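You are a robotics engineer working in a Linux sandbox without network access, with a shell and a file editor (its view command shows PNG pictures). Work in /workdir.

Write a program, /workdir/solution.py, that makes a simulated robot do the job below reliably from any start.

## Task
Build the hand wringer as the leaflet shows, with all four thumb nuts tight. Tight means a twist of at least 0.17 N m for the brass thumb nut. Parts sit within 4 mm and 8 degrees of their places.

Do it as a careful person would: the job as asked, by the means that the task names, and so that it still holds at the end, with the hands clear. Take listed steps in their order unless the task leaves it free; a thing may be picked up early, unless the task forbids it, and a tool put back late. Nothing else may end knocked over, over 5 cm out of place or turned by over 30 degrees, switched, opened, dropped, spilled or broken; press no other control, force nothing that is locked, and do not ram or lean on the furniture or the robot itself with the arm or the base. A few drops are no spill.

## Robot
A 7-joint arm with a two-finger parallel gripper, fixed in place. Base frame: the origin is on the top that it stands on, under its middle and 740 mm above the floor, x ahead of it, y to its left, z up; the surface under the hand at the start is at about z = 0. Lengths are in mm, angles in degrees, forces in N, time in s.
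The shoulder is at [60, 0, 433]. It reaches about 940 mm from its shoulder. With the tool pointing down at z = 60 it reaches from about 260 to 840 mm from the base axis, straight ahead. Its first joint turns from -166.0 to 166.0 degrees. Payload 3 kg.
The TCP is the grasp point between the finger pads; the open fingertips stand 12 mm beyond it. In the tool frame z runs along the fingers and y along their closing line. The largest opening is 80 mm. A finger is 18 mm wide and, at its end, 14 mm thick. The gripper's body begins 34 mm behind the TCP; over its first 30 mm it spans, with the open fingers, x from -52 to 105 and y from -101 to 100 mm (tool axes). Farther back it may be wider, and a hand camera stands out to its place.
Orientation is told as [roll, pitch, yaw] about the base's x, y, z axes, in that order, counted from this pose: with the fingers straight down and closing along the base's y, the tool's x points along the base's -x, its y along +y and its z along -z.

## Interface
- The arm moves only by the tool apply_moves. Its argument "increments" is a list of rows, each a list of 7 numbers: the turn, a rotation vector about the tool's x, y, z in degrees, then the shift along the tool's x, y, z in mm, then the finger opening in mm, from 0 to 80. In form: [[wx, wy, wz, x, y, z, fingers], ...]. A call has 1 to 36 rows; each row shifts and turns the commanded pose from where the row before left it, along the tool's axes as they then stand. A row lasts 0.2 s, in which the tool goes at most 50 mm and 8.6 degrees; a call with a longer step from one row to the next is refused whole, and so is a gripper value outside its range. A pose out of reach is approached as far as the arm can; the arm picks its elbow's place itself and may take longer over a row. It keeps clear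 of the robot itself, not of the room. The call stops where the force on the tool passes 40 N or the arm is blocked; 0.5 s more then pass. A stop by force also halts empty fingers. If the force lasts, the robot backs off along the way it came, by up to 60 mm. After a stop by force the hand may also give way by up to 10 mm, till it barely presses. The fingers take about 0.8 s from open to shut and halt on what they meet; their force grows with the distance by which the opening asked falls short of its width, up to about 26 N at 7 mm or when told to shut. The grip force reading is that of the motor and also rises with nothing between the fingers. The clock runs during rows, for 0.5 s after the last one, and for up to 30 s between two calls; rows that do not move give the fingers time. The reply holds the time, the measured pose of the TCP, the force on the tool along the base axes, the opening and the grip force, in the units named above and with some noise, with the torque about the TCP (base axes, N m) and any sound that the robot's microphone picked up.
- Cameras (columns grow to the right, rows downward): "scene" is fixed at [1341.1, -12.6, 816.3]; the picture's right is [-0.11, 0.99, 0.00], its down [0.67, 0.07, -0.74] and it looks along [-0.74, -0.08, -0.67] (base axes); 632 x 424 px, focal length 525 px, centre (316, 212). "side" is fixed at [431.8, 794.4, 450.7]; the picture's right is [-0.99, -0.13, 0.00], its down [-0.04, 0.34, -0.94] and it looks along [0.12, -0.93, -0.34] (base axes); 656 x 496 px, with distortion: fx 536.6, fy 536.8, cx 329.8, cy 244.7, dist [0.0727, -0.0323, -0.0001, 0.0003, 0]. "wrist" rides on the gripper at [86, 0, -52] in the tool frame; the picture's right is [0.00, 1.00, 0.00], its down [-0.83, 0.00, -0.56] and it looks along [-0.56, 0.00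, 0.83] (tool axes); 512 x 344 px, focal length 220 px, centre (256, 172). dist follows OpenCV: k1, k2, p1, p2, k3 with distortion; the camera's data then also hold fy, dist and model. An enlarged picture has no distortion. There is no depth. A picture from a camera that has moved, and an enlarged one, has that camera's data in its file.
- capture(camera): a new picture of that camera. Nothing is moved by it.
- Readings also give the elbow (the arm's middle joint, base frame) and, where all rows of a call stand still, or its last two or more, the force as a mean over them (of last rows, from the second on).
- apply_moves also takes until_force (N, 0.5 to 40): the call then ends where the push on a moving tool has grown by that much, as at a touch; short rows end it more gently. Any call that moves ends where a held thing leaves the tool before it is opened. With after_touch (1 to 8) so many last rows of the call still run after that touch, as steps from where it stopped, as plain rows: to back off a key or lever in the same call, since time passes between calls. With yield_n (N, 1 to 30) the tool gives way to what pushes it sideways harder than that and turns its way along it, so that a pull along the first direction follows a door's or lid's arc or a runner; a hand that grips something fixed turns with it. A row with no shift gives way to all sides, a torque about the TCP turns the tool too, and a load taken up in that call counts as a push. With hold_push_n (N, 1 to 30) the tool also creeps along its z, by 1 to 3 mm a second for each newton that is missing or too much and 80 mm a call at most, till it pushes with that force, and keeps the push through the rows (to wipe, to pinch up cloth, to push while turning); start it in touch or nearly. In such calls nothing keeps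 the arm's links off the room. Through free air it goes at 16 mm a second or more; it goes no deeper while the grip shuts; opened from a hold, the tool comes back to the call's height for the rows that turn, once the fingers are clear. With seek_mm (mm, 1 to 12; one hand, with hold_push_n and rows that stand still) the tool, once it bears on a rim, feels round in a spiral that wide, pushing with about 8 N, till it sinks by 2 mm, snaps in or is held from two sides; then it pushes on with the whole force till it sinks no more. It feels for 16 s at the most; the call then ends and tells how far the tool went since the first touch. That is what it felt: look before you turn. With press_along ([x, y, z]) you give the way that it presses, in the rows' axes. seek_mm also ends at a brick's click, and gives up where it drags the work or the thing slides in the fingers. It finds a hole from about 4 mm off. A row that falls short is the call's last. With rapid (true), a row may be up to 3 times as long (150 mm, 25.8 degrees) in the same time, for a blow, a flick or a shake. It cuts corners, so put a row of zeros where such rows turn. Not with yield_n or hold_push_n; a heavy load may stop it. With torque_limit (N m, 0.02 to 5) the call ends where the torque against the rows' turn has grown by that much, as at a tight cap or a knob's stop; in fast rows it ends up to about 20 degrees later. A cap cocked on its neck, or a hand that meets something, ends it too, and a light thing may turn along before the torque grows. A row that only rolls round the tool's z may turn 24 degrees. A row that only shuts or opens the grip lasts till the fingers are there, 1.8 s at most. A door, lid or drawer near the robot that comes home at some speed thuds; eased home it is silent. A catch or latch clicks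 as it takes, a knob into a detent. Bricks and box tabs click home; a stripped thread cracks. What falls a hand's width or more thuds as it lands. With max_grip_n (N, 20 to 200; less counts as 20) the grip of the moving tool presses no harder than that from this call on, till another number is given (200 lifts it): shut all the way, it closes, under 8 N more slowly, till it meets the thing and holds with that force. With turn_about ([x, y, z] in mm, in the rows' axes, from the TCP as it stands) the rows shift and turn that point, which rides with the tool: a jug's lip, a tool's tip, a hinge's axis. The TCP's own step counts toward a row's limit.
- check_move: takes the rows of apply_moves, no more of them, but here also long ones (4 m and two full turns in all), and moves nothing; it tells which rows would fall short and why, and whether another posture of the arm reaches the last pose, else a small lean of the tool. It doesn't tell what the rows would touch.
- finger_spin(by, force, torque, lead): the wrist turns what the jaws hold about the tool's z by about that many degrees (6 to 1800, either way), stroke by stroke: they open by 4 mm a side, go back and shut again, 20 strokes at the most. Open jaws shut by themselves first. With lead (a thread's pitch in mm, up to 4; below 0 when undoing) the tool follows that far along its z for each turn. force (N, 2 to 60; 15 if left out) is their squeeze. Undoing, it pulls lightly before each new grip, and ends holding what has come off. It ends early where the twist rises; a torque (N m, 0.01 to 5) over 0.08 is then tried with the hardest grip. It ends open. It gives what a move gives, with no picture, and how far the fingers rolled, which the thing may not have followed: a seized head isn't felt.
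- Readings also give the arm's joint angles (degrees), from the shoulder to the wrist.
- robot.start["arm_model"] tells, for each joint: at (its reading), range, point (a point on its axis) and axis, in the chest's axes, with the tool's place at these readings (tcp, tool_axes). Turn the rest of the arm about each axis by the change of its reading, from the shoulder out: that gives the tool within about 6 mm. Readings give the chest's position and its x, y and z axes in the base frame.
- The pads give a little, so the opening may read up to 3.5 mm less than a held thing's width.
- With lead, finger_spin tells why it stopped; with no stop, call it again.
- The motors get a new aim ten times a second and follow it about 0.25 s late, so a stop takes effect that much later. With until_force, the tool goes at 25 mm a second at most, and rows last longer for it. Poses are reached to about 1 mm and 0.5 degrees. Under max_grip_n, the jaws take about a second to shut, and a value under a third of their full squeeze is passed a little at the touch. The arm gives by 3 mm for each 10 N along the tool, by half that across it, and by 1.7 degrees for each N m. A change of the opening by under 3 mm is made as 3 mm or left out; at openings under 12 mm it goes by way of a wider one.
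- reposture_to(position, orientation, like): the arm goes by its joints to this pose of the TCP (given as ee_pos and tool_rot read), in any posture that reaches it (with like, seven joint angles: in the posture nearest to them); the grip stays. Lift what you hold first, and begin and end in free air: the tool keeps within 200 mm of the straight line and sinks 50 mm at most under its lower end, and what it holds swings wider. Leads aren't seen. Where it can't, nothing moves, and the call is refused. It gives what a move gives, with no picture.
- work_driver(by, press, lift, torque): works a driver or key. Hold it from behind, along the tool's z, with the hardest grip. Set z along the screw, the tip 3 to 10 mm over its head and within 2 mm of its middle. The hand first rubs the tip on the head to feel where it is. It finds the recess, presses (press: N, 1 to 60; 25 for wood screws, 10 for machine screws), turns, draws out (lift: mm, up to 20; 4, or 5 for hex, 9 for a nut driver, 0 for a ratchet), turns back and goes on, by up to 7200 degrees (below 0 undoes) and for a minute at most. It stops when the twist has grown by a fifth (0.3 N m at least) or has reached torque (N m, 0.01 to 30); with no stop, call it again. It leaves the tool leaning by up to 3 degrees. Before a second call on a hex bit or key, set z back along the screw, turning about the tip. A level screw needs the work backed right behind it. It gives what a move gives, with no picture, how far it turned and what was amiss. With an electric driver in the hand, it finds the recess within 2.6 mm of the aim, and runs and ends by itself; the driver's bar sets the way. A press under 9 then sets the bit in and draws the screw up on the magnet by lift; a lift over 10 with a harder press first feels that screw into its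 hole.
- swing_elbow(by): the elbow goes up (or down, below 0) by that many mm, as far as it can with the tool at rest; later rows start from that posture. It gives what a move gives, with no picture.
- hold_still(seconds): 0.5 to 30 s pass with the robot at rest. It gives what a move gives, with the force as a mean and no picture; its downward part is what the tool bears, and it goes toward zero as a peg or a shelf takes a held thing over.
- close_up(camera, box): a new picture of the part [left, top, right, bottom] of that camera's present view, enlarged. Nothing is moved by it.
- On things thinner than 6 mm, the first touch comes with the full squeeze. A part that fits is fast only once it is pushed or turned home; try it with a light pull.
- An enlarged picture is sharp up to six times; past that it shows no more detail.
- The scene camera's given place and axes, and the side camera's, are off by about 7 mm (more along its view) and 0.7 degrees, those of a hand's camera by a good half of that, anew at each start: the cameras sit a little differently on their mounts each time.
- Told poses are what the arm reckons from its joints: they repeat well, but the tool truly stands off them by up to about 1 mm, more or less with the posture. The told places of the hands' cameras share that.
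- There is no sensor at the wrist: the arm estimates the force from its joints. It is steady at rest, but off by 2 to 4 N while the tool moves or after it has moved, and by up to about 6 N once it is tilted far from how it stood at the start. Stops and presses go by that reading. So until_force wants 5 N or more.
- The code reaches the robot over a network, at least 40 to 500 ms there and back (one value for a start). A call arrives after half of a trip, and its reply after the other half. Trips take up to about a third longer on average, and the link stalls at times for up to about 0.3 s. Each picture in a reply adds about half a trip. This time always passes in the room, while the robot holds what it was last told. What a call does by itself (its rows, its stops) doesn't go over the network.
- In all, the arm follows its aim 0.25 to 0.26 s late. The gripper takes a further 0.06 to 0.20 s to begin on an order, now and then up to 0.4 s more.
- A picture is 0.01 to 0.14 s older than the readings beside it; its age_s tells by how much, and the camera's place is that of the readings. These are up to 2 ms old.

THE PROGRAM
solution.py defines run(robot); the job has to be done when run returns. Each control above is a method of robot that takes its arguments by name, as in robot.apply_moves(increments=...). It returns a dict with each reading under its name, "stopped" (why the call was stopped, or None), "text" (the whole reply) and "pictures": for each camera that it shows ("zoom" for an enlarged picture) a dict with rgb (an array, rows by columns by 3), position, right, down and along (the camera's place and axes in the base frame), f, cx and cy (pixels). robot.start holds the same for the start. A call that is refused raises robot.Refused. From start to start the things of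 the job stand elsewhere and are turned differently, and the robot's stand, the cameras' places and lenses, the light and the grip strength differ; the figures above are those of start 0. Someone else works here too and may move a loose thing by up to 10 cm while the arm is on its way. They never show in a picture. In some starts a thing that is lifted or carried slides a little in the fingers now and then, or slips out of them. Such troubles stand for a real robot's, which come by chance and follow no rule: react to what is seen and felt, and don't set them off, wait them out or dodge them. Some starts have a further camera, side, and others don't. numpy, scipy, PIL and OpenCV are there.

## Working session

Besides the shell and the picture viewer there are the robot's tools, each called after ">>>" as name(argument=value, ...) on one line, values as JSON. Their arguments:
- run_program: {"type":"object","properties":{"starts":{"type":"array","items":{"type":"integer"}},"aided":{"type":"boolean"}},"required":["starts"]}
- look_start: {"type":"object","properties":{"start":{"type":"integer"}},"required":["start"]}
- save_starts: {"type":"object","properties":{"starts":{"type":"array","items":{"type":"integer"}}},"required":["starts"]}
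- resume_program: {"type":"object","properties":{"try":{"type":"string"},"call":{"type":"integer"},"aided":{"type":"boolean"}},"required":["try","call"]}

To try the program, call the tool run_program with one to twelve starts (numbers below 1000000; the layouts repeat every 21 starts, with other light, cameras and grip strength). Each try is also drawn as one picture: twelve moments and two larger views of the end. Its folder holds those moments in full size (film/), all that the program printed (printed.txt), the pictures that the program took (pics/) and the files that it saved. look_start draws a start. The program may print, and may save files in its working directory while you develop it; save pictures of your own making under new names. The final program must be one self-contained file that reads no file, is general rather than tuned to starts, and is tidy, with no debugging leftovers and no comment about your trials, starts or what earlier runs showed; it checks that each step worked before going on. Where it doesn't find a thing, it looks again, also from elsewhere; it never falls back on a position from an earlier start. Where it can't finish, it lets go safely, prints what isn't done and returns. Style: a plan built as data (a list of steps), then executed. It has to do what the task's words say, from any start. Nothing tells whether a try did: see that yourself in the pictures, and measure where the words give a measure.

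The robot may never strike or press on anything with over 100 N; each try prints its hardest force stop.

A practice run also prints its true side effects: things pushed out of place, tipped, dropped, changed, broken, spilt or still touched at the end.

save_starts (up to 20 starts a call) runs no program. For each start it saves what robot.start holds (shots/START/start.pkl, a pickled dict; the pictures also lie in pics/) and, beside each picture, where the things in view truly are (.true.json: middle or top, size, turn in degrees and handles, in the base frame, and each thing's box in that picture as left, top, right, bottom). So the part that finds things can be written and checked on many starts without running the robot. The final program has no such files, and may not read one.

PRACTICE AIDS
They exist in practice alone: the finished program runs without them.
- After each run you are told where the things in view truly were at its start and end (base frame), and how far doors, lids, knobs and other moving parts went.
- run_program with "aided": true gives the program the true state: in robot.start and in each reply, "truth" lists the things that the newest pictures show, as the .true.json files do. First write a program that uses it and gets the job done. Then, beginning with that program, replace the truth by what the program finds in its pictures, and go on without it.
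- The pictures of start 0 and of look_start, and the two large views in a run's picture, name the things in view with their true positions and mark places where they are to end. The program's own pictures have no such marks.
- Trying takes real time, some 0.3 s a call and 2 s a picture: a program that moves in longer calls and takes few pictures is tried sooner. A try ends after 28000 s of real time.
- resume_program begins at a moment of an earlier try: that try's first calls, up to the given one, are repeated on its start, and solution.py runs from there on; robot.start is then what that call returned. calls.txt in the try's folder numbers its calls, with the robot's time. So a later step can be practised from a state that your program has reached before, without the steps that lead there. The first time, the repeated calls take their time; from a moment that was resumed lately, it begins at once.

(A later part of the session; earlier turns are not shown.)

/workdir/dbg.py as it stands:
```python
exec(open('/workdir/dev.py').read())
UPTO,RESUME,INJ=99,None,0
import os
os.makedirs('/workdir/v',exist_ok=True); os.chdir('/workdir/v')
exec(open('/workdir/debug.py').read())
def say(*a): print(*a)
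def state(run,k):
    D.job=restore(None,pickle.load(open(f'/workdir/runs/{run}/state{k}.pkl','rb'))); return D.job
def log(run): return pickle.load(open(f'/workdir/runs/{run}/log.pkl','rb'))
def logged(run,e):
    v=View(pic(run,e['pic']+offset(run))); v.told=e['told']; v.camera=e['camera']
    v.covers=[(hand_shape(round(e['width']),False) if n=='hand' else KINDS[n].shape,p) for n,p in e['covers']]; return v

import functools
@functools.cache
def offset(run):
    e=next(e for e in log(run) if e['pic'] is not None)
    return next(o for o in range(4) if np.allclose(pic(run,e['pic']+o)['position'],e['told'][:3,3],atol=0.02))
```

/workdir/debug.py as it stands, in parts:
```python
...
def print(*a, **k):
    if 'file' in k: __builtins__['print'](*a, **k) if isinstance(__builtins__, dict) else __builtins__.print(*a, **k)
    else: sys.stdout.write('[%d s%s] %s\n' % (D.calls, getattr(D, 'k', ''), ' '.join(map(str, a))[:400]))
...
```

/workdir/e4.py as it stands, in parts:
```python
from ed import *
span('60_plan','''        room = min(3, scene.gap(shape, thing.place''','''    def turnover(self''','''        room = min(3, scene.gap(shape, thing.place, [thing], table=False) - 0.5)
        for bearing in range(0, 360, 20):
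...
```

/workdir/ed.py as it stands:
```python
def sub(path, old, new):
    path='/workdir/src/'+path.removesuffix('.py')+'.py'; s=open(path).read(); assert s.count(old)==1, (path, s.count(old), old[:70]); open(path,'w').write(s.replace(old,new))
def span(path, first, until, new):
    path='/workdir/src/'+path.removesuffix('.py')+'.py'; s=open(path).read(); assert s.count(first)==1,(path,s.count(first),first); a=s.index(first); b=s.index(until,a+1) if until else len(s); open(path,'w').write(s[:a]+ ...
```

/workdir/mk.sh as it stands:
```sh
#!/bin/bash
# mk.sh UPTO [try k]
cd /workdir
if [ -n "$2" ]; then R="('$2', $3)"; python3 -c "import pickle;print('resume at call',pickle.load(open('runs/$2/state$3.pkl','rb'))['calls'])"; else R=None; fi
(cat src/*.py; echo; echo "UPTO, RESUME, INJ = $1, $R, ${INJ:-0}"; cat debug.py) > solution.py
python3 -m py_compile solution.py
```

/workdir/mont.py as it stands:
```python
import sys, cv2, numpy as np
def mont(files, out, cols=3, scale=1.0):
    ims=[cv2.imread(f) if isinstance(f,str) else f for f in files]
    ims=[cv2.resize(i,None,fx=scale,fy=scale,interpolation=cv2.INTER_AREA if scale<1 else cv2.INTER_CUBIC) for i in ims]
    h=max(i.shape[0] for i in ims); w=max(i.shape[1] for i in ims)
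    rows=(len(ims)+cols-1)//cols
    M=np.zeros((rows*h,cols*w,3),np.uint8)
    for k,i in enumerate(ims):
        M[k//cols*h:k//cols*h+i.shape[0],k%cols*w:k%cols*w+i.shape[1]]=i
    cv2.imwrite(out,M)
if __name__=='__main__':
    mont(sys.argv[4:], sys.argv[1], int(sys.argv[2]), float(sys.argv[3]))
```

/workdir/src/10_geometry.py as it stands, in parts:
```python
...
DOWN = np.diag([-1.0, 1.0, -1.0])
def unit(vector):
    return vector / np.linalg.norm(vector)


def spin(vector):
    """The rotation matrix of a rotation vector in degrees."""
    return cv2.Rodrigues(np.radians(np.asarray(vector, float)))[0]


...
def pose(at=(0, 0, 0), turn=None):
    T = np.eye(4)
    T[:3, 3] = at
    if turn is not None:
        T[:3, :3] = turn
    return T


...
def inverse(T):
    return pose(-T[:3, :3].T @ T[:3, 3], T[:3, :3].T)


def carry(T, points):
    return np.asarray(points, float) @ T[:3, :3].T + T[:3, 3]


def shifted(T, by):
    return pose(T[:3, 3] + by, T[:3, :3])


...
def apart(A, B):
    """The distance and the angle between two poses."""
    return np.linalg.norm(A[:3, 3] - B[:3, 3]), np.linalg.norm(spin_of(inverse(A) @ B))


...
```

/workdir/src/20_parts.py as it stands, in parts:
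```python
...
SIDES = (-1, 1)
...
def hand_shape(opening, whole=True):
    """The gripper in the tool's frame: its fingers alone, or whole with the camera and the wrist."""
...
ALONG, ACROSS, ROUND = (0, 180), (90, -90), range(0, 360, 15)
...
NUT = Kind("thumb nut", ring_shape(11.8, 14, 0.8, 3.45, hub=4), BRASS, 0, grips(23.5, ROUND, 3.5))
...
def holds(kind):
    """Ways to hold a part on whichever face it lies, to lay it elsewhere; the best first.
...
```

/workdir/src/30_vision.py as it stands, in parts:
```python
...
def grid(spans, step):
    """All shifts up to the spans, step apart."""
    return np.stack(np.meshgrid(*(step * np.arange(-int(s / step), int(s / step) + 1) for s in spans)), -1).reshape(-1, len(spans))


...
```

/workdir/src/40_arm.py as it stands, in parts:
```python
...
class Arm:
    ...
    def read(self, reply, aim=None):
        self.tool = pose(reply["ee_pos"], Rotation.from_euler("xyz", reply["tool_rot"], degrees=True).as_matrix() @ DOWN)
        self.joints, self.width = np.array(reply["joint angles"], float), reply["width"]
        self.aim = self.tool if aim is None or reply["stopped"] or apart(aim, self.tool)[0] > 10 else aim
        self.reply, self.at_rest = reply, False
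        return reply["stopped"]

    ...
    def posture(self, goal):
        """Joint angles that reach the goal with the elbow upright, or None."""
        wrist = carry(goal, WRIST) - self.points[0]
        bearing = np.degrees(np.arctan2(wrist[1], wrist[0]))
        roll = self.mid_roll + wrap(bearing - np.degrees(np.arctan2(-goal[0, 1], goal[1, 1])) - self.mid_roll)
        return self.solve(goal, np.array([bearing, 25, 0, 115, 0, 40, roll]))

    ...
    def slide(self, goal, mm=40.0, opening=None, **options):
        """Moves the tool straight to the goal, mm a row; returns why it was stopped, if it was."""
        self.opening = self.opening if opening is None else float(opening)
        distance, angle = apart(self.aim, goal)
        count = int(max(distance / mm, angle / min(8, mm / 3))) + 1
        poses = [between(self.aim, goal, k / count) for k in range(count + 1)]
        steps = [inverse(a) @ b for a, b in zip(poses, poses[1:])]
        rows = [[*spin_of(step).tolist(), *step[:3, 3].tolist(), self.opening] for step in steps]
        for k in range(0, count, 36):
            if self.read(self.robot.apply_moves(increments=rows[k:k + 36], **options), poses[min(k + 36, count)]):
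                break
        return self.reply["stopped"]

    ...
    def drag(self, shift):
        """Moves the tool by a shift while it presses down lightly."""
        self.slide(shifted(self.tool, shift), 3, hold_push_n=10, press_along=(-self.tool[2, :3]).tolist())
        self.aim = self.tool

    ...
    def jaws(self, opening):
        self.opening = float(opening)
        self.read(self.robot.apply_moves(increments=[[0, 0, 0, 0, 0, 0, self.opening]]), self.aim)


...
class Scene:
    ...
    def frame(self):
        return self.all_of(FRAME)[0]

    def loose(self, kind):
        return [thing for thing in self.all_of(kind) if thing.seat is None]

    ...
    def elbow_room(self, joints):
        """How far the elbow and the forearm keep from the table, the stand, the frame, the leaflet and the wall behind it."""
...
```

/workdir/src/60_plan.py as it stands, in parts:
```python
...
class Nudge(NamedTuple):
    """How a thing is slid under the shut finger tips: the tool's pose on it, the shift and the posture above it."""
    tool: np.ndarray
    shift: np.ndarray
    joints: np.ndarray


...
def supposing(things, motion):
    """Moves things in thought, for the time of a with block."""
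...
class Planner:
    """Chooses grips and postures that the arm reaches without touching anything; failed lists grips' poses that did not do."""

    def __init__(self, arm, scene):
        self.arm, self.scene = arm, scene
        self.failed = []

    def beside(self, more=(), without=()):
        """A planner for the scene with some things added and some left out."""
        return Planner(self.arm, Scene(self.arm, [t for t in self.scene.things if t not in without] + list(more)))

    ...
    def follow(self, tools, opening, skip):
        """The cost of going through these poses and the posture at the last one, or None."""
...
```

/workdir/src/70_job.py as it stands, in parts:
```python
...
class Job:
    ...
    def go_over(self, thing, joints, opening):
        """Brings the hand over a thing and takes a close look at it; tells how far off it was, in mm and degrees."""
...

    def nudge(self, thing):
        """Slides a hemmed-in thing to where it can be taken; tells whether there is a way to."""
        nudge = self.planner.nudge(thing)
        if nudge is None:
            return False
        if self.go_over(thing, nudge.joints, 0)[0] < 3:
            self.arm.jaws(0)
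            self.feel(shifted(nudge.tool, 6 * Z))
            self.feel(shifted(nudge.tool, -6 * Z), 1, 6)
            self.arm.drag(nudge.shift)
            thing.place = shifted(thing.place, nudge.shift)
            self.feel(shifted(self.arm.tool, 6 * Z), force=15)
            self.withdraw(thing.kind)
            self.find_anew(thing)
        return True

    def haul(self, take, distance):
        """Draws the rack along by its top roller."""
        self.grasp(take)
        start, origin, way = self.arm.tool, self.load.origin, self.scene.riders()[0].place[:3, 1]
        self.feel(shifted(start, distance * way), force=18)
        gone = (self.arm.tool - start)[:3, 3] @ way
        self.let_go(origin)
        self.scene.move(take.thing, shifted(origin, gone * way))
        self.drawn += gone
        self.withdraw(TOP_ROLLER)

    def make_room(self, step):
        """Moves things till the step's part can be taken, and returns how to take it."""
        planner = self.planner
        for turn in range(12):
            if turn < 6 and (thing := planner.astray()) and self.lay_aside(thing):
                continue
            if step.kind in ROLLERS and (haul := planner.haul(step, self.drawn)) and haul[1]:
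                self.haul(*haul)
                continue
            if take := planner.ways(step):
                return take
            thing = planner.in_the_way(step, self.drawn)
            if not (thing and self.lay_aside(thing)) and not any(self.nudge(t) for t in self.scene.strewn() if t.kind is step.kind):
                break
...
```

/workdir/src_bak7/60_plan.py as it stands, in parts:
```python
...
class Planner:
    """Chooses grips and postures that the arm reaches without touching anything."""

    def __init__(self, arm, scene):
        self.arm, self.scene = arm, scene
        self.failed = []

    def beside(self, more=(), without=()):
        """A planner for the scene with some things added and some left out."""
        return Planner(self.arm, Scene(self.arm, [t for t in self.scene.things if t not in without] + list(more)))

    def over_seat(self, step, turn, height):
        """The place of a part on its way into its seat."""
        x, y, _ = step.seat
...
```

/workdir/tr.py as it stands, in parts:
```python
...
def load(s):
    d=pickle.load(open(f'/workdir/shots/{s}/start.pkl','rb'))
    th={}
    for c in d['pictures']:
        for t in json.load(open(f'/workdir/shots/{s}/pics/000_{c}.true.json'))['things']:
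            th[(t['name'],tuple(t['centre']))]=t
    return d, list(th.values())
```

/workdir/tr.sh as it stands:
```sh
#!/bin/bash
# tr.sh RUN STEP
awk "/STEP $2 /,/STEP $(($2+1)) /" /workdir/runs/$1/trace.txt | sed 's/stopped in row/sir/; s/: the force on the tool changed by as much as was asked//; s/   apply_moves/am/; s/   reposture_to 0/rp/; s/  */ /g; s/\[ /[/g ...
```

```bash
cd /workdir; for r in 054_start50 062_start117 062_start118; do echo == $r; grep -A26 "in_the_way None" runs/$r/trace.txt | grep -v ' fit ' | sed 's/stopped in row/sir/; s/: the force on the tool changed by as much as was asked//; s/   apply_moves/am/; s/   reposture_to 0/rp/; s/  */ /g; s/\[ /[/g; s/ q \[[^]]*\]//' | cut -c1-130 | head -24; done
```

```text
== 054_start50
[117] in_the_way None
[117] SETBACK the arm can't get at the drip tray
[118] rp t274 [539.1 -279.2 263.8] [-0.1 20. 31.6] F [0.9 -0.9 -1.2] w 0.0 g 24.7 
[121] rp t277 [475. -259.5 201.9] [0. -0.1 2.4] F [0.7 -1.1 -0.4] w 0.0 g 24.9 
[124] rp t281 [554.4 -327.6 202.3] [-0.2 -0.1 92.4] F [-1.7 -0.8 -1.3] w 0.0 g 25.1 
[127] rp t289 [581.2 -187. 202.4] [-0.1 -0.1 -117.2] F [0.3 -2.2 0.2] w 0.0 g 24.8 
[129] examine 68 drip tray 3 score 0.95 [545.8 -256.6 28.6] up [-0. 0.4 -0.92] 3s
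[129] truth wringer frame [556.0, -265.0, 75.0] tilt 0
[129] truth drip tray [546.0, -256.0, 28.0] tilt 156
[130] rp t295 [592.4 -164.7 238.7] [0. -0.2 -117.2] F [-1.9 -1.1 0.1] w 0.0 g 25.6 
[133] rp t300 [450.4 -261.2 238.5] [0.1 -0.2 2.6] F [2.6 -0.7 -0.9] w 0.0 g 25.0 
[136] rp t304 [556.2 -352.8 238.3] [0. 0.1 92.6] F [-0.9 -0.5 -0.8] w 0.0 g 25.0 
[138] examine 69 crank roller 3 score 0.17 [568.9 -270.1 36.3] up [0.22 0.01 0.98] 3s
[138] truth wringer frame [556.0, -265.0, 75.0] tilt 0
[138] truth drip tray [546.0, -256.0, 28.0] tilt 156
[139] rp t310 [669.6 -325.8 227.7] [-0.1 -0.2 98.9] F [-0.6 -1.8 -2.5] w 0.0 g 24.8 
[142] rp t315 [553.8 -245.6 227.9] [0.1 -0.3 8.9] F [0.4 -1.3 0.3] w 0.0 g 25.3 
[145] rp t320 [634.3 -130.5 227.3] [0. -0.2 -81.1] F [-2.2 -2.9 0. ] w 0.0 g 25.3 
[147] examine 70 crank roller 3 score 0.09 [504.2 -323.8 29.7] up [0.16 0. 0.99] 3s
[147] truth wringer frame [556.0, -265.0, 75.0] tilt 0
[147] truth drip tray [546.0, -256.0, 28.0] tilt 156
[148] rp t326 [376.6 -174.7 228.2] [-0.1 0.1 -102.3] F [1.6 -2.7 -0.2] w 0.0 g 24.2 
[151] rp t331 [341.2 -279.7 249.2] [-0.1 19.9 17.9] F [1.4 -0.8 -0.7] w 0.0 g 25.1 
[154] rp t337 [507.5 -302.2 194.9] [-0.2 -15. 167.5] F [-0.1 -1.4 -0.5] w 0.0 g 24.7 
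== 062_start117
[730] in_the_way None
[731] am 1 t1260 [552.2 -245.1 223.3] [0. 34.8 1.2] F [-3.1 -1.2 -0.3] w 0.0 g 26.0 
[732] rp t1261 [568.2 -289.9 161.9] [0.3 19.9 30. ] F [-0.8 -0.6 0.3] w 0.0 g 26.0 
[735] am 1 t1264 [568.3 -289.8 161.9] [0.2 19.9 29.9] F [-0.8 -0.7 0.3] w 0.0 g 25.8 
[736] am 12 10.0 t1266 [549. -302.3 107.5] [0.2 19.9 29.9] F [-1.7 -0.2 0.1] w 0.0 g 26.0 
[737] am 5 6 t1268 [549.2 -302.2 99.7] [0.2 19.9 29.9] F [0.1 -0.1 2.2] w 0.0 g 25.6 
[738] am 5 t1270 [567.6 -295.5 95.3] [0.2 19.9 29.9] F [-1.7 -1. 0.6] w 0.0 g 25.5 
[739] am 2 15 t1271 [568.1 -295.5 101. ] [0.2 19.9 29.9] F [-1.5 -0.9 -1. ] w 0.0 g 25.6 
[740] am 4 15 t1272 [574.7 -292. 120.1] [0.2 19.9 29.9] F [-2. -2.3 -0.6] w 0.0 g 26.0 
[741] am 7 t1274 [604.5 -275.2 214.2] [0.2 19.9 29.9] F [-2.4 -0.4 0. ] w 0.0 g 25.7 
[742] rp t1278 [564.2 -292.6 239.5] [0.1 0. 124.1] F [-0.1 -0.7 0.8] w 0.0 g 26.2 
[745] rp t1284 [475.6 -151.7 239.2] [0.1 -0.1 -55.6] F [0.1 -0.8 -0.4] w 0.0 g 25.5 
[748] rp t1288 [532.6 -217. 256.4] [0. 20. -146.1] F [-2. 1.1 1.2] w 0.0 g 25.8 
[750] examine 215 feed board 3 score 0.96 [503.3 -227.9 48.7] up [0.31 -0.16 0.94] 4s
[750] truth feed board [505.0, -228.0, 48.0] tilt 22
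[751] rp t1294 [599.9 -162.2 272.7] [-0.1 19.8 -138.8] F [-2.1 -0.6 0.3] w 0.0 g 25.6 
[754] am 1 t1297 [599.8 -162.2 273.2] [0. 20. -138.9] F [-2. -0.2 0. ] w 46.0 g 0.0 
[755] rp t1300 [515.7 -208.6 182. ] [-9.9 -18.2 -48.3] F [-1.1 -0.1 0.7] w 46.0 g 0.0 
[758] am 5 t1303 [518.9 -224.9 136.4] [-9.9 -18.1 -48.4] F [-1.7 -0.4 0.7] w 46.0 g 0.1 
[759] am 15 10.0 t1307 [524.2 -248.7 69.4] [-9.9 -18.1 -48.3] F [-1.6 0.2 2.2] w 46.0 g 0.0 
[760] am 1 t1308 [524.3 -248.6 69.6] [-9.9 -18.1 -48.3] F [-1.4 0.2 2.3] w 37.0 g 33.1 
[761] am 7 25 t1310 [524.1 -248.1 99.4] [-9.9 -18.1 -48.4] F [-1.1 0.8 -0.1] w 37.0 g 32.6 
[762] am 8 t1312 [523.7 -246.9 214.2] [-9.9 -18.1 -48.4] F [-1.7 0.5 0.9] w 37.0 g 32.5 
[763] rp t1314 [505.2 -232.7 180. ] [-12.9 -0.2 -55.5] F [-1.2 -0.7 0.4] w 37.0 g 32.5 
== 062_start118
[754] in_the_way None
[755] am 1 t1432 [530.2 -310.6 212.7] [-0.1 20. -92.9] F [0. -0.1 0.3] w 0.0 g 18.2 
[756] rp t1434 [642.8 -176.4 215. ] [-0.2 0.1 -119.9] F [-0.1 -1.6 -0.6] w 0.0 g 17.8 
[757] am 11 t1437 [642.5 -176.8 86. ] [-0.2 0.1 -119.8] F [1.4 -0.3 0.5] w 0.0 g 18.5 
[760] am 1 t1440 [642.5 -176.8 86.2] [-0.2 0.1 -119.8] F [1.7 -0.3 0.7] w 0.0 g 17.9 
[761] am 12 10.0 t1443 [642.8 -176.5 27.2] [-0.2 0.1 -119.8] F [1.6 -0.5 0.7] w 0.0 g 18.0 
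[762] am 5 6 t1445 [643. -176.3 22.4] [-0.1 0.1 -119.8] F [-0.5 -0.7 1.6] w 0.0 g 18.1 sir 5 
[763] am 2 6 t1446 [643.6 -177.3 22.4] [0. 0.1 -120.3] F [-0.4 -0.7 5.4] w 0.0 g 18.0 
[764] am 6 t1448 [664.1 -178.5 22.3] [0.1 0. -120.3] F [-0.6 -0.6 6.8] w 0.0 g 18.1 
[765] am 2 15 t1449 [663. -177.9 25.7] [0.1 0.1 -120.3] F [0.2 0.4 0. ] w 0.0 g 17.8 
[766] am 4 15 t1450 [662.2 -177.7 43.1] [0. 0.1 -120.3] F [0.7 -0.3 -1.1] w 0.0 g 18.3 
[767] am 7 t1452 [660.8 -177.1 140.1] [0. 0.1 -120.3] F [1.1 -0.8 1.6] w 0.0 g 18.3 
[768] rp t1454 [682.7 -107.7 190.9] [0.2 0.1 -106.4] F [1.2 -0.2 0. ] w 0.0 g 18.3 
[771] rp t1460 [593.3 -157.3 191.7] [0.2 0.1 -16.6] F [0.1 0.2 -1. ] w 0.0 g 18.3 
[774] rp t1465 [642.5 -246. 191.9] [0.2 0. 73.4] F [0.7 -0.5 0.2] w 0.0 g 18.6 
[776] examine 201 feed board 3 score 0.86 [663.3 -179.2 5.3] up [0. 0.01 1. ] 3s
[776] truth feed board [642.0, -177.0, 5.0] tilt 180
[777] rp t1472 [690.8 -185.5 265.6] [0. 19.8 104.7] F [0.5 -2. 0.4] w 0.0 g 18.1 
[781] am 1 t1476 [690.8 -185.4 265.5] [0. 19.8 104.7] F [0.4 -2. 0.4] w 49.9 g 0.1 
[782] rp t1478 [662.6 -180.5 135.3] [-0.3 0. 136.6] F [1. -0.8 1.2] w 49.9 g 0.1 
[785] am 5 t1481 [663.5 -179.9 87. ] [-0.2 0. 136.5] F [0. -1.5 0.6] w 49.9 g 0.1 
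[786] am 15 10.0 t1485 [663.2 -179.9 14.9] [-0.2 0. 136.5] F [0.3 -0.5 -0.7] w 49.9 g 0.1 
[787] am 1 t1487 [663.1 -179.9 14.9] [-0.2 0. 136.5] F [0.2 -0.5 -0.8] w 37.4 g 22.9 
[788] am 6 25 t1489 [663.3 -180.6 44.9] [-0.2 0. 136.5] F [0.4 -0.8 -0.8] w 37.4 g 23.3 
```

```bash
cd /workdir; cat t3.py; cat ed.py
```

```text
# offline Monte Carlo of the planner: python3 t3.py plain|move|drop "range(..)" [n]
from t2 import *
import copy
class Fake(Job):
    def __init__(s,arm,sc):
        s.arm,s.scene,s.planner=arm,sc,Planner(arm,sc); s.drawn=0; s.out=[]; s.load=None; s.trouble=None; s.built={}
        s.bench=ConvexHull(np.vstack([[(0,0)]]+[carry(t.place,t.kind.shape.corners)[:,:2] for t in sc.things if t.kind is not STAND])).equations
    def fr(s,T): return carry(inverse(s.scene.frame.place),T[:3,3])[:2].round().astype(int)
    def go(s,q,op,load=None):
        if ROUTES and 'NO' in goto(s.arm,s.scene,q,op,load): s.out.append('NOROUTE')
        s.arm.joints=q; s.arm.tool=s.arm.forward(q)[0]
    def grasp(s,tk): s.go(tk.joints,tk.opening); s.load=Load(tk.thing,inverse(tk.grip.tool),tk.grip,tk.thing.place); s.tk=tk
    def lift(s): lifted(s.arm,s.tk)
    def lay_down(s,place):
        t,g=s.load.thing,s.load.grip; s.out.append('<%s f%d p%d l%d %s>%s>'%(t.kind.name,g.face,g.pitch,g.left,s.fr(t.place),s.fr(place)))
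        q=s.arm.solve(shifted(place@g.tool,LIFT*Z),s.arm.posture(place@g.tool)); s.go(q,g.width,s.load); t.place=place; s.load=None
        s.arm.tool=place@g.tool@standoff(t.kind); s.arm.joints=s.arm.solve(s.arm.tool,q)
    def forget(s,things,place): s.last=things[0]
    def examine(s,kind,point):
        t=s.last; R=t.place[:3,:3]
        if kind.flip==180 and R[2,2]<-0.5: R=R@spin(180*X)
        if not kind.period and abs(R[2,2])<0.5: z=unit(R[:,2]*(1,1,0)); R=np.array([np.cross(Z,z),Z,z]).T
        f=np.abs(R[2]).argmax(); up=R[:,f]*np.sign(R[2,f]); a=np.cross(up,Z); n=np.linalg.norm(a)
        if n>1e-9: R=spin(a/n*np.degrees(np.arcsin(n)))@R
        t.place=pose(point*(1,1,0))@lying(kind.shape,spin_of(R))
        if kind is TRAY and any(b.kind.shape.gap(kind.shape,inverse(b.place)@t.place,1)<0 for b in s.scene.loose(BOARD)): t.place=shifted(t.place,10*Z)
    def survey(s): pass
    def haul(s,tk,d):
        s.out.append('[haul %d]'%d); s.go(tk.joints,tk.opening); s.drawn+=d; R=s.scene.riders(); v=d*R[0].place[:3,1]
        for t in R: t.place=shifted(t.place,v)
    def nudge(s,t):
        t0=time.time(); n=s.planner.nudge(t)
        if n is None: s.out.append('{nonudge %.0fs}'%(time.time()-t0)); return False
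        s.out.append('{nudge %s %s>%s %.0fs}'%(t.kind.name,s.fr(t.place),s.fr(shifted(t.place,n.shift)),time.time()-t0)); s.go(n.joints,0); t.place=shifted(t.place,n.shift); return True
    def step(s,st):
        if not s.scene.loose(st.kind): return True
        try: tk=s.make_room(st); ok=True; th=tk.thing; s.grasp(tk); s.lift()
        except Setback: ok=False; th=s.scene.loose(st.kind)[0]; s.out.append('%s!%s %s'%(st.kind.name.upper(),s.fr(th.place),'nospot' if any(s.planner.any_take(t) for t in s.scene.loose(st.kind)) else 'notake'))
        if ok:
            put=min(s.planner.puts(st,tk.grip,[th]),key=lambda p:p.cost)
            s.go(put.joints,tk.grip.width,s.load)
        s.load=None; th.seat=flat(*st.seat); th.place=s.scene.frame.place@th.seat; return ok
    def fork(s):
        f=copy.copy(s); f.arm=copy.copy(s.arm); f.scene=Scene(f.arm,[Thing(t.kind,t.place,t.seat) for t in s.scene.things]); f.planner=Planner(f.arm,f.scene); f.out=[]; return f
W={NUT:[(0,.45),(1,.5),(2,.05)],BUFFER:[(0,.65),(2,.35)],LOWER_BLOCK:[(0,.4),(1,.35),(4,.2),(2,.05)],UPPER_BLOCK:[(0,.6),(1,.15),(2,.1),(4,.15)],YOKE:[(0,.75),(4,.25)]}
def disturb(f,st,mode,rng):
    th=f.scene.loose(st.kind)[0]; p0=th.place; I=inverse(f.scene.frame.place)
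    for _ in range(200):
        face=0
        if mode=='move': a=rng.uniform(0,6.283); d=rng.uniform(30,100)*np.array([np.cos(a),np.sin(a),0]); yaw=rng.uniform(-30,30); g=6
        else:
            small=st.kind.size<50; d=np.r_[rng.normal(0,50 if small else 8,2),0]; yaw=rng.uniform(-180,180) if small else rng.uniform(-10,10); g=0.2
            if st.kind in W: face=rng.choice([a for a,_ in W[st.kind]],p=[b for _,b in W[st.kind]])
        P=flat(*(p0[:3,3]+d)[:2],0,yaw_of(p0)+yaw)@lying(st.kind.shape,FACES[face])
        if st.kind is UPPER_BLOCK and face==1: P=flat(*(p0[:3,3]+d)[:2],0,yaw)@lying(st.kind.shape,(152,0,0))
        if f.scene.gap(st.kind.shape,P,[th],table=False)>g and carry(I,P[:3,3])[1]>-260 and STAND.shape.distance(P[None,:3,3]+70*Z)[0]>5: th.place=P; return face,f.fr(P)
if __name__=='__main__':
  mode=sys.argv[1]; ROUTES=mode=='plain' or len(sys.argv)>4; n=bad=0
  for s in eval(sys.argv[2]):
    t0=time.time(); job=Fake(*world(s)[:2]); rng=np.random.default_rng(s)
    for k,st in enumerate(PLAN):
        if mode!='plain' and st.kind not in ROLLERS and job.scene.loose(st.kind):
            for _ in range(int(sys.argv[3])):
                f=job.fork(); t1=time.time(); d=disturb(f,st,mode,rng); ok=True
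                for s2 in PLAN[k:]:
                    if s2.kind is st.kind: ok&=f.step(s2)
                n+=1; bad+=not ok
                if not ok or time.time()-t1>40 or 'NOROUTE' in f.out or 'nudge' in ''.join(f.out): print(s,k,*d,' '.join(f.out),'%.0fs'%(time.time()-t1),flush=True)
        job.step(st)
    if mode!='plain': print('#',s,n,bad,flush=True)
    if mode=='plain': print(s,' '.join(job.out),'%.0fs'%(time.time()-t0),flush=True)
  print('cases',n,'failed',bad)
def sub(path, old, new):
    path='/workdir/src/'+path.removesuffix('.py')+'.py'; s=open(path).read(); assert s.count(old)==1, (path, s.count(old), old[:70]); open(path,'w').write(s.replace(old,new))
def span(path, first, until, new):
    path='/workdir/src/'+path.removesuffix('.py')+'.py'; s=open(path).read(); assert s.count(first)==1,(path,s.count(first),first); a=s.index(first); b=s.index(until,a+1) if until else len(s); open(path,'w').write(s[:a]+new+s[b:])
```

```bash
cd /workdir; export OMP_NUM_THREADS=1 OPENBLAS_NUM_THREADS=1; cat > /tmp/e.py <<'E'
import sys; sys.path.insert(0,'/workdir')
from ed import *
sub('40_arm',"3, hold_push_n=10, press_along","3, hold_push_n=7, press_along")
span('60_plan',"    def nudge(self, thing):","    def turnover",'''    def nudge(self, thing):
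        """How to slide a hemmed-in thing to where it can be taken, or else to where it has the most room; or None.

        Tips that lean bear on an edge; they go along that edge, since the thing would roll over under them otherwise.
        """
        def takeable(shift, choice):
            with supposing([thing], pose(0.7 * shift)):
                take = next(filter(None, (self.take(thing, grip) for grip in choice)), None)
            with supposing([thing], pose(shift)):
                return take and self.take(thing, take.grip)

        shape, scene, tools, options = thing.kind.shape, self.scene, [], []
        skin = carry(thing.place, shape.skin)
        top = skin[skin[:, 2] > skin[:, 2].max() - 0.5]
        middle = top.mean(0)
        end = top[np.linalg.norm(top - middle, axis=1).argmax()] - middle
        leans = ((0, 0), (0, 20), (0, -20), (15, 0), (-15, 0), (0, 40))
        for share, (roll, pitch), yaw in itertools.product((0, 0.4, -0.4, 0.8, -0.8), leans, ROUND):
            axes = spin(yaw * Z) @ DOWN @ spin((roll, pitch, 0))
            tips = grid((1, 1, 0), 1) * (9, 14, 0) @ axes.T + 12 * axes[:, 2]
            tool = pose(middle + share * end - tips[tips[:, 2] < tips[:, 2].min() + 0.5].mean(0), axes)
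            if len(tools) < 80 and (gap := scene.gap(hand_shape(0), tool, [thing])) > 2.5:
                tools += [(abs(pitch) + 2 * abs(roll) + 40 * abs(share) + 3 * max(0, 8 - gap), tool)]
        room = min(3, scene.gap(shape, thing.place, [thing], table=False) - 0.5)
        for way in (spin(bearing * Z) @ X for bearing in range(0, 360, 15)):
            able = [tool for _, tool in sorted(tools, key=lambda pair: pair[0]) if abs(way @ tool[:3, 2]) < 0.15]
            toll = 100 * sum(np.linalg.norm(middle - point) < 10 and way @ other > 0.8 for point, other in self.nudged)
            for distance in range(10, 101, 10):
                able = [tool for tool in able if scene.gap(hand_shape(0), shifted(tool, distance * way), [thing]) > 2.5]
                gap = scene.gap(shape, shifted(thing.place, distance * way), [thing], table=False)
                if not able or gap < room:
                    break
                options.append((distance + toll, gap, distance * way, able))
        nearest, freest = sorted(options, key=lambda o: o[0]), sorted(options, key=lambda o: o[0] / 10 - o[1])
        for choice, order in ((thing.kind.grips, nearest), (holds(thing.kind), nearest), (None, freest)):
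            for cost, _, shift, able in order:
                if not choice or (cost % 20 == 0 and takeable(shift, choice)):
                    for tool in able:
                        way = self.follow([shifted(tool, shift), tool, *(tool @ pose(-back * Z) for back in (20, 40, 65))], 0, [thing])
                        if way:
                            self.nudged.append((middle, unit(shift)))
                            return Nudge(tool, shift, way[1])
        return None

''')
sub('60_plan','''    """Chooses grips and postures that the arm reaches without touching anything; failed lists grips' poses that did not do."""
''','''    """Chooses grips and postures that the arm reaches without touching anything.

    failed lists the poses of grips that did not do, nudged from where and which way things have been slid.
    """
''')
sub('60_plan',"        self.failed = []\n","        self.failed, self.nudged = [], []\n")
E
python3 /tmp/e.py; cat dev.py | head -5; cat > q7.py <<'E'
exec(open('/workdir/dbg.py').read())
for k in (1,14):
    job=state('062_start122',k); sc=job.scene; F=sc.frame.place
    t=[t for t in sc.loose(NUT) if abs((inverse(F)@t.place)[1,3]-60)<5][0]
    for i in range(3):
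        t0=time.time(); n=job.planner.nudge(t)
        print(k, n and (inverse(F)@n.tool)[:3,2], n and F[:3,:3].T@n.shift, n and n.joints.round(), time.time()-t0)
E
python3 q7.py
```

```text
import pickle, json, glob, sys, time
for _f in ('10_geometry','20_parts','30_vision','40_arm','50_eyes','60_plan','70_job'): exec(open(f'/workdir/src/{_f}.py').read())
from mont import mont
np.set_printoptions(precision=2,suppress=True,linewidth=170)
def draw(view, shape, T, im=None, col=(255,0,255), sc=1):
[172 s] 1 None None None 17.81312608718872
[172 s] 1 None None None 17.64257836341858
[172 s] 1 None None None 17.71492052078247
[734 s] 14 None None None 27.95985507965088
[734 s] 14 None None None 27.915459871292114
[734 s] 14 None None None 28.114798069000244
```

```bash
cd /workdir; export OMP_NUM_THREADS=1 OPENBLAS_NUM_THREADS=1; cat > q7.py <<'E'
exec(open('/workdir/dbg.py').read())
job=state('062_start122',14); sc=job.scene; F=sc.frame.place; arm=job.arm
print(arm.low,arm.high)
t=sc.loose(NUT)[0]; middle=t.place[:3,3]+14.5*Z
for (roll,pitch) in ((0,0),(0,10),(0,-10),(0,20),(0,-20),(15,0),(-15,0),(0,40)):
  for yaw in ROUND:
    axes = spin(yaw * Z) @ DOWN @ spin((roll, pitch, 0))
    tips = grid((1, 1, 0), 1) * (9, 14, 0) @ axes.T + 12 * axes[:, 2]
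    tool = pose(middle - tips[tips[:, 2] < tips[:, 2].min() + 0.5].mean(0), axes)
    gap=sc.gap(hand_shape(0),tool,[t])
    if gap>1:
        q=arm.posture(tool); print(roll,pitch,yaw,'gap %.1f'%gap,(inverse(F)@tool)[:3,2],None if q is None else (q.round(), round(sc.elbow_room(q))))
E
python3 q7.py; python3 - <<'E'
import pickle
s=pickle.load(open('/workdir/shots/0/start.pkl','rb')); print(s['arm_model']['range'])
E
```

```text
[734 s] [-162.  -97. -162.   35. -100.  -31. -207.] [162.  97. 162. 172. 100. 177. 117.]
[734 s] 0 20 225 gap 4.5 [ 0.02 -0.34 -0.94] None
[734 s] 0 -20 30 gap 1.7 [-0.07 -0.34 -0.94] None
[734 s] 0 40 135 gap 3.5 [-0.64 -0.04 -0.77] None
[734 s] 0 40 225 gap 1.4 [ 0.04 -0.64 -0.77] (array([-46.,  38.,   0., 143.,  90.,  40.,  -1.]), 67)
[[-164.0, 164.0], [-99.0, 99.0], [-164.0, 164.0], [6.0, 174.0], [-164.0, 164.0], [-33.0, 179.0], [-209.0, 119.0]]
```

```bash
cd /workdir; export OMP_NUM_THREADS=1 OPENBLAS_NUM_THREADS=1; cat > /tmp/e.py <<'E'
import sys; sys.path.insert(0,'/workdir')
from ed import *
span('60_plan',"    def nudge(self, thing):","    def turnover",'''    def presses(self, thing):
        """Poses and openings in which the shut finger tips or one open finger's bear on a thing's top, the best first."""
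        skin, found = carry(thing.place, thing.kind.shape.skin), []
        top = skin[skin[:, 2] > skin[:, 2].max() - 0.5]
        end = top[np.linalg.norm(top - top.mean(0), axis=1).argmax()] - top.mean(0)
        leans = ((0, 0), (0, 20), (0, -20), (0, 40))
        for share, (roll, pitch), side, yaw in itertools.product((0, 0.4, -0.4, 0.8, -0.8), leans, (0, *SIDES), ROUND):
            axes, opening = spin(yaw * Z) @ DOWN @ spin((roll, pitch, 0)), 80 * abs(side)
            tool = pose(top.mean(0) + share * end - axes @ (9 * np.sign(axes[2, 0]) * -1, 47 * side, 12), axes)
            if len(found) < 100 and (gap := self.scene.gap(hand_shape(opening), tool, [thing])) > 2.5:
                found.append((abs(pitch) + 40 * abs(share) + 8 * abs(side) + 3 * max(0, 8 - gap), tool, opening))
        return [press[1:] for press in sorted(found, key=lambda press: press[0])]

    def nudge(self, thing):
        """How to slide a hemmed-in thing to where it can be taken, or else to where it has the most room; or None.

        Tips that lean bear on an edge; they go along that edge, since the thing would roll over under them otherwise.
        """
        def takeable(shift, choice):
            with supposing([thing], pose(0.7 * shift)):
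                take = next(filter(None, (self.take(thing, grip) for grip in choice)), None)
            with supposing([thing], pose(shift)):
                return take and self.take(thing, take.grip)

        shape, scene, presses, options = thing.kind.shape, self.scene, self.presses(thing), []
        room = min(3, scene.gap(shape, thing.place, [thing], table=False) - 0.5)
        for way in (spin(bearing * Z) @ X for bearing in ROUND):
            able = [(tool, opening) for tool, opening in presses if abs(way @ tool[:3, 2]) < 0.15]
            toll = 100 * sum(apart(thing.place, place)[0] < 10 and way @ other > 0.8 for place, other in self.nudged)
            for distance in range(10, 101, 10):
                shift = distance * way
                gap = scene.gap(shape, shifted(thing.place, shift), [thing], table=False)
                able = [(tool, opening) for tool, opening in able
                        if gap > room and scene.gap(hand_shape(opening), shifted(tool, shift), [thing]) > 2.5]
                options += [(distance + toll, gap, shift, able)] * bool(able)
        nearest, freest = sorted(options, key=lambda o: o[0]), sorted(options, key=lambda o: o[0] / 10 - o[1])
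        for choice, order in ((thing.kind.grips, nearest), (holds(thing.kind), nearest), (None, freest)):
            for cost, _, shift, able in order:
                if not choice or (cost % 20 == 0 and takeable(shift, choice)):
                    for tool, opening in able:
                        tools = [shifted(tool, shift), tool, *(tool @ pose(-back * Z) for back in (20, 40, 65))]
                        if way := self.follow(tools, opening, [thing]):
                            self.nudged.append((thing.place, unit(shift)))
                            return Nudge(tool, opening, shift, way[1])
        return None

''')
sub('60_plan','''        leans = ((0, 0), (0, 20), (0, -20), (0, 40))
        for share, (roll, pitch), side, yaw in itertools.product((0, 0.4, -0.4, 0.8, -0.8), leans, (0, *SIDES), ROUND):
            axes, opening = spin(yaw * Z) @ DOWN @ spin((roll, pitch, 0)), 80 * abs(side)
            tool = pose(top.mean(0) + share * end - axes @ (9 * np.sign(axes[2, 0]) * -1, 47 * side, 12), axes)
''','''        for share, pitch, side, yaw in itertools.product((0, 0.4, -0.4, 0.8, -0.8), (0, 20, -20, 40), (0, *SIDES), ROUND):
            axes, opening = spin(yaw * Z) @ DOWN @ spin(pitch * Y), 80 * abs(side)
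            tool = pose(top.mean(0) + share * end - axes @ (-9 * np.sign(pitch), 47 * side, 12), axes)
''')
sub('60_plan','''    """How a thing is slid under the shut finger tips: the tool's pose on it, the shift and the posture above it."""
    tool: np.ndarray
''','''    """How a thing is slid under the finger tips: the tool's pose on it, the opening, the shift and the posture above it."""
    tool: np.ndarray
    opening: float
''')
sub('70_job','''        if self.go_over(thing, nudge.joints, 0)[0] < 3:
            self.arm.jaws(0)
''','''        if self.go_over(thing, nudge.joints, nudge.opening)[0] < 3:
            self.arm.jaws(nudge.opening)
''')
E
python3 /tmp/e.py; sed -i 's/s.go(n.joints,0)/s.go(n.joints,n.opening)/' t3.py; cat > q7.py <<'E'
exec(open('/workdir/dbg.py').read())
for p in (20,-20): print(p,(DOWN@spin(p*Y))@np.array([[9,0,12],[-9,0,12]]).T)
for k in (1,14):
    job=state('062_start122',k); sc=job.scene; F=sc.frame.place
    t=[t for t in sc.loose(NUT) if abs((inverse(F)@t.place)[1,3]-60)<5][0]
    for i in range(3):
        t0=time.time(); n=job.planner.nudge(t)
        print(k, n and (inverse(F)@n.tool)[:3,2:].T.ravel(), n and n.opening, n and F[:3,:3].T@n.shift, n and n.joints.round(), time.time()-t0)
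E
python3 q7.py
```

```text
[0 s] 20 [[-12.56   4.35]
 [  0.     0.  ]
 [ -8.2  -14.35]]
[0 s] -20 [[ -4.35  12.56]
 [  0.     0.  ]
 [-14.35  -8.2 ]]
[172 s] 1 [ -0.     0.    -1.   180.6   28.71  25.9 ] 80 [ 35.88 -17.67  -0.03] [-28.  23.   0. 165.   0.  -8. -28.] 11.285618305206299
[172 s] 1 [ -0.     0.    -1.   180.6   28.71  25.9 ] 80 [37.87 12.88  0.01] [-28.  23.   0. 165.   0.  -8. -28.] 7.534235239028931
[172 s] 1 [ -0.     0.    -1.   191.35  50.53  25.93] 80 [26.51 53.83  0.06] [-31.  23.   0. 168.   0. -11. -61.] 7.6536195278167725
[734 s] 14 [  0.    -0.    -1.   191.2   50.18  25.51] 80 [39.91  2.63 -0.  ] [-31.  23.   0. 168.   0. -11. -61.] 10.091857194900513
[734 s] 14 [  0.    -0.    -1.   191.2   50.18  25.51] 80 [26.36 30.08 -0.03] [-31.  23.   0. 168.   0. -11. -61.] 6.754398345947266
[734 s] 14 [  0.    -0.    -1.   191.2   50.18  25.51] 80 [39.91  2.63 -0.  ] [-31.  23.   0. 168.   0. -11. -61.] 11.32447075843811
```

```bash
cd /workdir; ./mk.sh 15 062_start122 14
```

```text
resume at call 734
```

>>> resume_program(try="062_start122", call=734, aided=true)

```text
start 122: the program ran to its end; ended at 1556 s after 95 calls; force stops 0; side effects: none; picture: runs/064_start122/film.png
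truly, at the start (base frame, mm): wringer frame middle [479.0, -265.0, 75.0], turned 131.0 degrees; drip tray middle [213.0, 130.0, 7.0], turned -139.0 degrees; crank roller middle [739.0, -436.0, 40.0], turned -106.0 degrees; top roller middle [678.0, -389.0, 40.0], turned -106.0 degrees; lower block middle [439.0, -25.0, 7.0], turned 112.0 degrees; upper block middle [411.0, -91.0, 11.0], turned 134.0 degrees; rubber buffer middle [390.0, 167.0, 8.0], turned 174.0 degrees; cheek yoke middle [291.0, 13.0, 5.0], turned -136.0 degrees; feed board middle [645.0, -118.0, 5.0], turned 140.0 degrees; lower block middle [461.0, 46.0, 7.0], turned 144.0 degrees; upper block middle [363.0, 6.0, 11.0], turned 134.0 degrees; rubber buffer middle [362.0, 120.0, 8.0], turned 131.0 degrees; cheek yoke middle [341.0, -62.0, 5.0], turned -134.0 degrees; feed board middle [607.0, -178.0, 5.0], turned 138.0 degrees; brass thumb nut middle [330.0, -178.0, 7.0], turned 135.0 degrees; brass thumb nut middle [182.0, -62.0, 7.0], turned 106.0 degrees
truly, at the end (base frame, mm): wringer frame middle [478.0, -265.0, 75.0], turned 131.0 degrees; drip tray middle [478.0, -265.0, 17.0], turned -48.0 degrees; crank roller middle [459.0, -243.0, 46.0], turned 131.0 degrees; top roller middle [478.0, -265.0, 82.0], turned -49.0 degrees; lower block middle [552.0, -348.0, 27.0], turned 131.0 degrees; upper block middle [404.0, -181.0, 105.0], turned 131.0 degrees; rubber buffer middle [552.0, -349.0, 115.0], turned 40.0 degrees; cheek yoke middle [404.0, -180.0, 130.0], turned -49.0 degrees; feed board middle [645.0, -118.0, 5.0], turned 140.0 degrees; lower block middle [404.0, -180.0, 27.0], turned 131.0 degrees; upper block middle [552.0, -349.0, 105.0], turned 131.0 degrees; rubber buffer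 middle [404.0, -180.0, 115.0], turned 66.0 degrees; cheek yoke middle [552.0, -348.0, 130.0], turned -49.0 degrees; feed board middle [607.0, -178.0, 5.0], turned 138.0 degrees; brass thumb nut middle [386.0, -197.0, 142.0], turned -57.0 degrees; brass thumb nut middle [534.0, -365.0, 142.0], turned 60.0 degrees
[829 s15] calls 829 real 222
```

```bash
cd /workdir; ./tr.sh 062_start113 3 | sed 's/ d \[.*//; s/ q \[[^]]*\]//' | cut -c1-120 | tail -62 | head -45; cat runs/062_start113/printed.txt | cut -c1-120 | head -8; grep -n "def in_sight" -A22 src/30_vision.py; grep -n "def shows" -A8 src/30_vision.py
```

```text
[227] fit 82 frame pic 74 score 0.71 at [556.83 -266.07 -0.45] yaw 134.2
[227] SETBACK the frame is no longer where it stood
[229] am 4 t442 [736.3 -199.9 312. ] [-6.1 18.5 103.2] F [-2.1 1.4 -5.4] w 35.8 g 23.4 
[230] am 4 t444 [741.7 -220.1 306.4] [-11.5 14.9 84.8] F [-2.3 0.1 -5.4] w 35.8 g 22.8 
[231] am 4 t446 [746. -239.8 301.2] [-14.8 10.1 66.9] F [-1.5 0.4 -5.5] w 35.8 g 23.4 
[232] am 4 t447 [749.3 -259.3 295. ] [-16.6 5. 49.7] F [-2.1 -0.2 -5.3] w 35.8 g 23.2 
[233] am 4 t449 [752.1 -279. 288.7] [-16.7 -0.2 32.9] F [-1.7 0.4 -6.2] w 35.8 g 23.3 
[234] am 4 t451 [754.1 -299.3 282. ] [-15.4 -5.7 16.1] F [-0.7 0.9 -6.6] w 35.8 g 22.7 
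[235] am 4 t452 [756. -319. 276.2] [-12.2 -9.8 -1.2] F [-1.4 1.3 -6. ] w 35.8 g 23.1 
[236] am 4 t454 [755.7 -339. 268.8] [-7.9 -13.2 -19.4] F [-0.9 0.6 -5.6] w 35.8 g 22.9 
[237] am 4 t456 [754.9 -359.2 261.1] [-2.7 -14.3 -37.6] F [-1.5 1.1 -5.2] w 35.8 g 23.3 
[238] am 4 t457 [753.4 -378.1 254.2] [2.4 -14. -55.6] F [-2.2 0.8 -5.9] w 35.8 g 23.3 
[239] am 4 t459 [750.9 -398.1 246.1] [7.3 -12.3 -73.7] F [-2.1 0.6 -3.8] w 35.8 g 22.4 
[240] am 4 t461 [746.9 -416.9 238.3] [10.9 -8.8 -91.4] F [-1.7 0.3 -6.3] w 35.8 g 23.3 
[241] am 4 t463 [742.6 -435.6 230.8] [13.2 -4.6 -108.6] F [-0.7 0.2 -5.2] w 35.8 g 23.3 
[242] am 4 t464 [738.5 -454.5 223.2] [14.2 0.5 -125.3] F [-2.6 -0.4 -6.5] w 35.8 g 23.2 
[243] am 4 t466 [732.4 -472.7 215. ] [13.3 5.3 -142.2] F [-0.6 0.3 -5.3] w 35.8 g 23.6 
[244] am 12 t469 [732.1 -472.9 76.4] [13.4 5.6 -142.6] F [-1.4 0.3 -6. ] w 35.8 g 22.9 
[245] am 10 7 t472 [732.3 -473. 52.9] [13.4 5.6 -142.6] F [0.3 0.2 -5.2] w 35.8 g 23.1 
[246] am 8 7 t476 [733. -472.3 46.8] [13.3 5.5 -142.5] F [-0.4 -0.2 -6.4] w 35.8 g 23.2 
[247] am 1 t478 [733.1 -473.3 46.4] [13.3 5.5 -142.5] F [-1.3 -0.3 -0.9] w 40.7 g 0.1 
[248] am 5 15 t480 [728.5 -471.6 66.6] [13.2 5.5 -142.5] F [-0.2 0.1 -0.3] w 40.7 g 0.0 
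[249] am 7 t482 [707. -460.2 164.4] [13.3 5.5 -142.5] F [-1.7 0.8 -1.7] w 40.7 g 0.1 
[250] am 1 t491 [707.2 -460.4 164.4] [13.3 5.5 -142.5] F [-1.8 0.7 -1.2] w 47.8 g 0.0 
[251] rp t493 [705.5 -457.6 214.7] [12.9 5.7 -142.4] F [-0.4 1.1 -1.6] w 47.8 g 0.2 
[252] am 5 t495 [706.1 -457.7 162.1] [12.9 5.8 -142.3] F [-2.1 0.2 -1.8] w 47.8 g 0.1 
[254] fit 83 crank roller pic 75 score 0.81 at [765.02 -452.14 39.37] yaw -143.8
[255] am 5 t499 [717.7 -464.4 115.5] [12.9 5.8 -142.4] F [-1.6 0.3 -0.2] w 47.8 g 0.1 
[256] am 15 10.0 t503 [733.6 -473.5 45.8] [12.9 5.7 -142.3] F [-1.3 0.1 -0.4] w 47.8 g 0.0 
[257] am 1 t505 [733.4 -473.3 45.4] [12.9 5.8 -142.4] F [-1. -0.3 -0.3] w 35.8 g 23.1 
[258] am 6 25 t507 [733.1 -473.2 74.7] [12.8 5.6 -142.4] F [-0.8 -0.4 -5.3] w 35.8 g 23.0 
[259] am 10 t510 [732.2 -472.8 214.1] [12.8 5.6 -142.4] F [-1.1 0.1 -5.7] w 35.8 g 23.5 
[260] rp t517 [531. -237.2 289.6] [13.3 5.9 135.3] F [0.3 -1. -6.4] w 35.8 g 23.1 
[261] am 7 t520 [531.3 -237.3 206.8] [12.9 6. 135.7] F [-1.3 -0.3 -5.3] w 35.8 g 23.1 
[262] am 4 t522 [566.9 -202.2 206.7] [12.9 5.9 135.7] F [-1. -0.5 -6.3] w 35.8 g 22.6 
[264] fit 84 crank roller pic 76 score 0.70 at [592.18 -231.11 201.82] yaw 134.4
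[264] fit 85 crank roller pic 76 score 0.74 at [595.2 -234.1 202.1] yaw 134.3
[265] fit 86 frame pic 77 score 0.25 at [553.74 -265.2 -0.47] yaw 134.2
[266] rp t527 [729.8 -181. 316.5] [0.1 20.2 122. ] F [0. 0.3 -6.4] w 35.8 g 22.7 
[268] fit 87 frame pic 78 score 0.71 at [556.71 -266.07 -0.44] yaw 134.2
[268] SETBACK the frame is no longer where it stood
[269] rp t532 [530.7 -237.9 206.8] [13.1 5.9 135.3] F [-0.7 0.2 -5.8] w 35.8 g 23.1 
[270] am 4 t534 [566.3 -202.9 206.1] [13.1 5.9 135.3] F [-1.9 0.1 -5.5] w 35.8 g 22.8 
[272] fit 88 crank roller pic 79 score 0.67 at [591.69 -231.44 201.06] yaw 134.1
[272] fit 89 crank roller pic 79 score 0.69 at [594.9 -234.71 201.26] yaw 133.9
[145 s2] Setback: the lower block is no longer where it lay.
[219 s3] Setback: the frame is no longer where it stood.
[227 s3] Setback: the frame is no longer where it stood.
[268 s3] Setback: the frame is no longer where it stood.
[276 s3] Setback: the frame is no longer where it stood.
[276 s3] Setback: there is no free way for the arm.
[276 s3] Setback: there is no free way for the arm.
[276 s3] Setback: there is no free way for the arm.
5:def in_sight(points, eye, bodies):
6-    """Which of the points none of the bodies (shapes and their places) hides from the eye."""
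7-    seen = np.ones(len(points), bool)
8-    for shape, place in bodies:
9-        into = inverse(place)
10-        local, local_eye = carry(into, points), carry(into, eye)
11-        near = seen & ((np.maximum(local, local_eye) > shape.corners[0]) & (np.minimum(local, local_eye) < shape.corners[-1])).all(1)
12-        if near.any():
13-            seen[near] = ~shape.hides(local[near], local_eye)
14-    return seen
15-
16-
17-class View:
18-    """A picture and its camera; mount is the correction to the camera's told place.
19-
20-    table holds the table's hues. fill tells for each pixel how much it looks like what is sought, and covers are
21-    the bodies that may hide that.
22-    """
23-
24-    def __init__(self, picture, mount=np.eye(4)):
25-        self.rgb = np.asarray(picture["rgb"])
26-        self.f, self.centre = picture["f"], np.array([picture["cx"], picture["cy"]]) - 0.5
27-        axes = np.array([picture["right"], picture["down"], picture["along"]], float).T
80:    def shows(self, points):
81-        """Which of the points are in the picture and not covered."""
82-        return self.inside(self.project(points)) & in_sight(points, self.camera[:3, 3], self.covers)
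83-
84-    def at(self, image, points):
85-        """The values of an image at the pixels of the points."""
86-        columns, rows = np.clip(np.round(self.project(points)), 0, self.size - 1).astype(int).T
87-        return image[rows, columns]
88-
```

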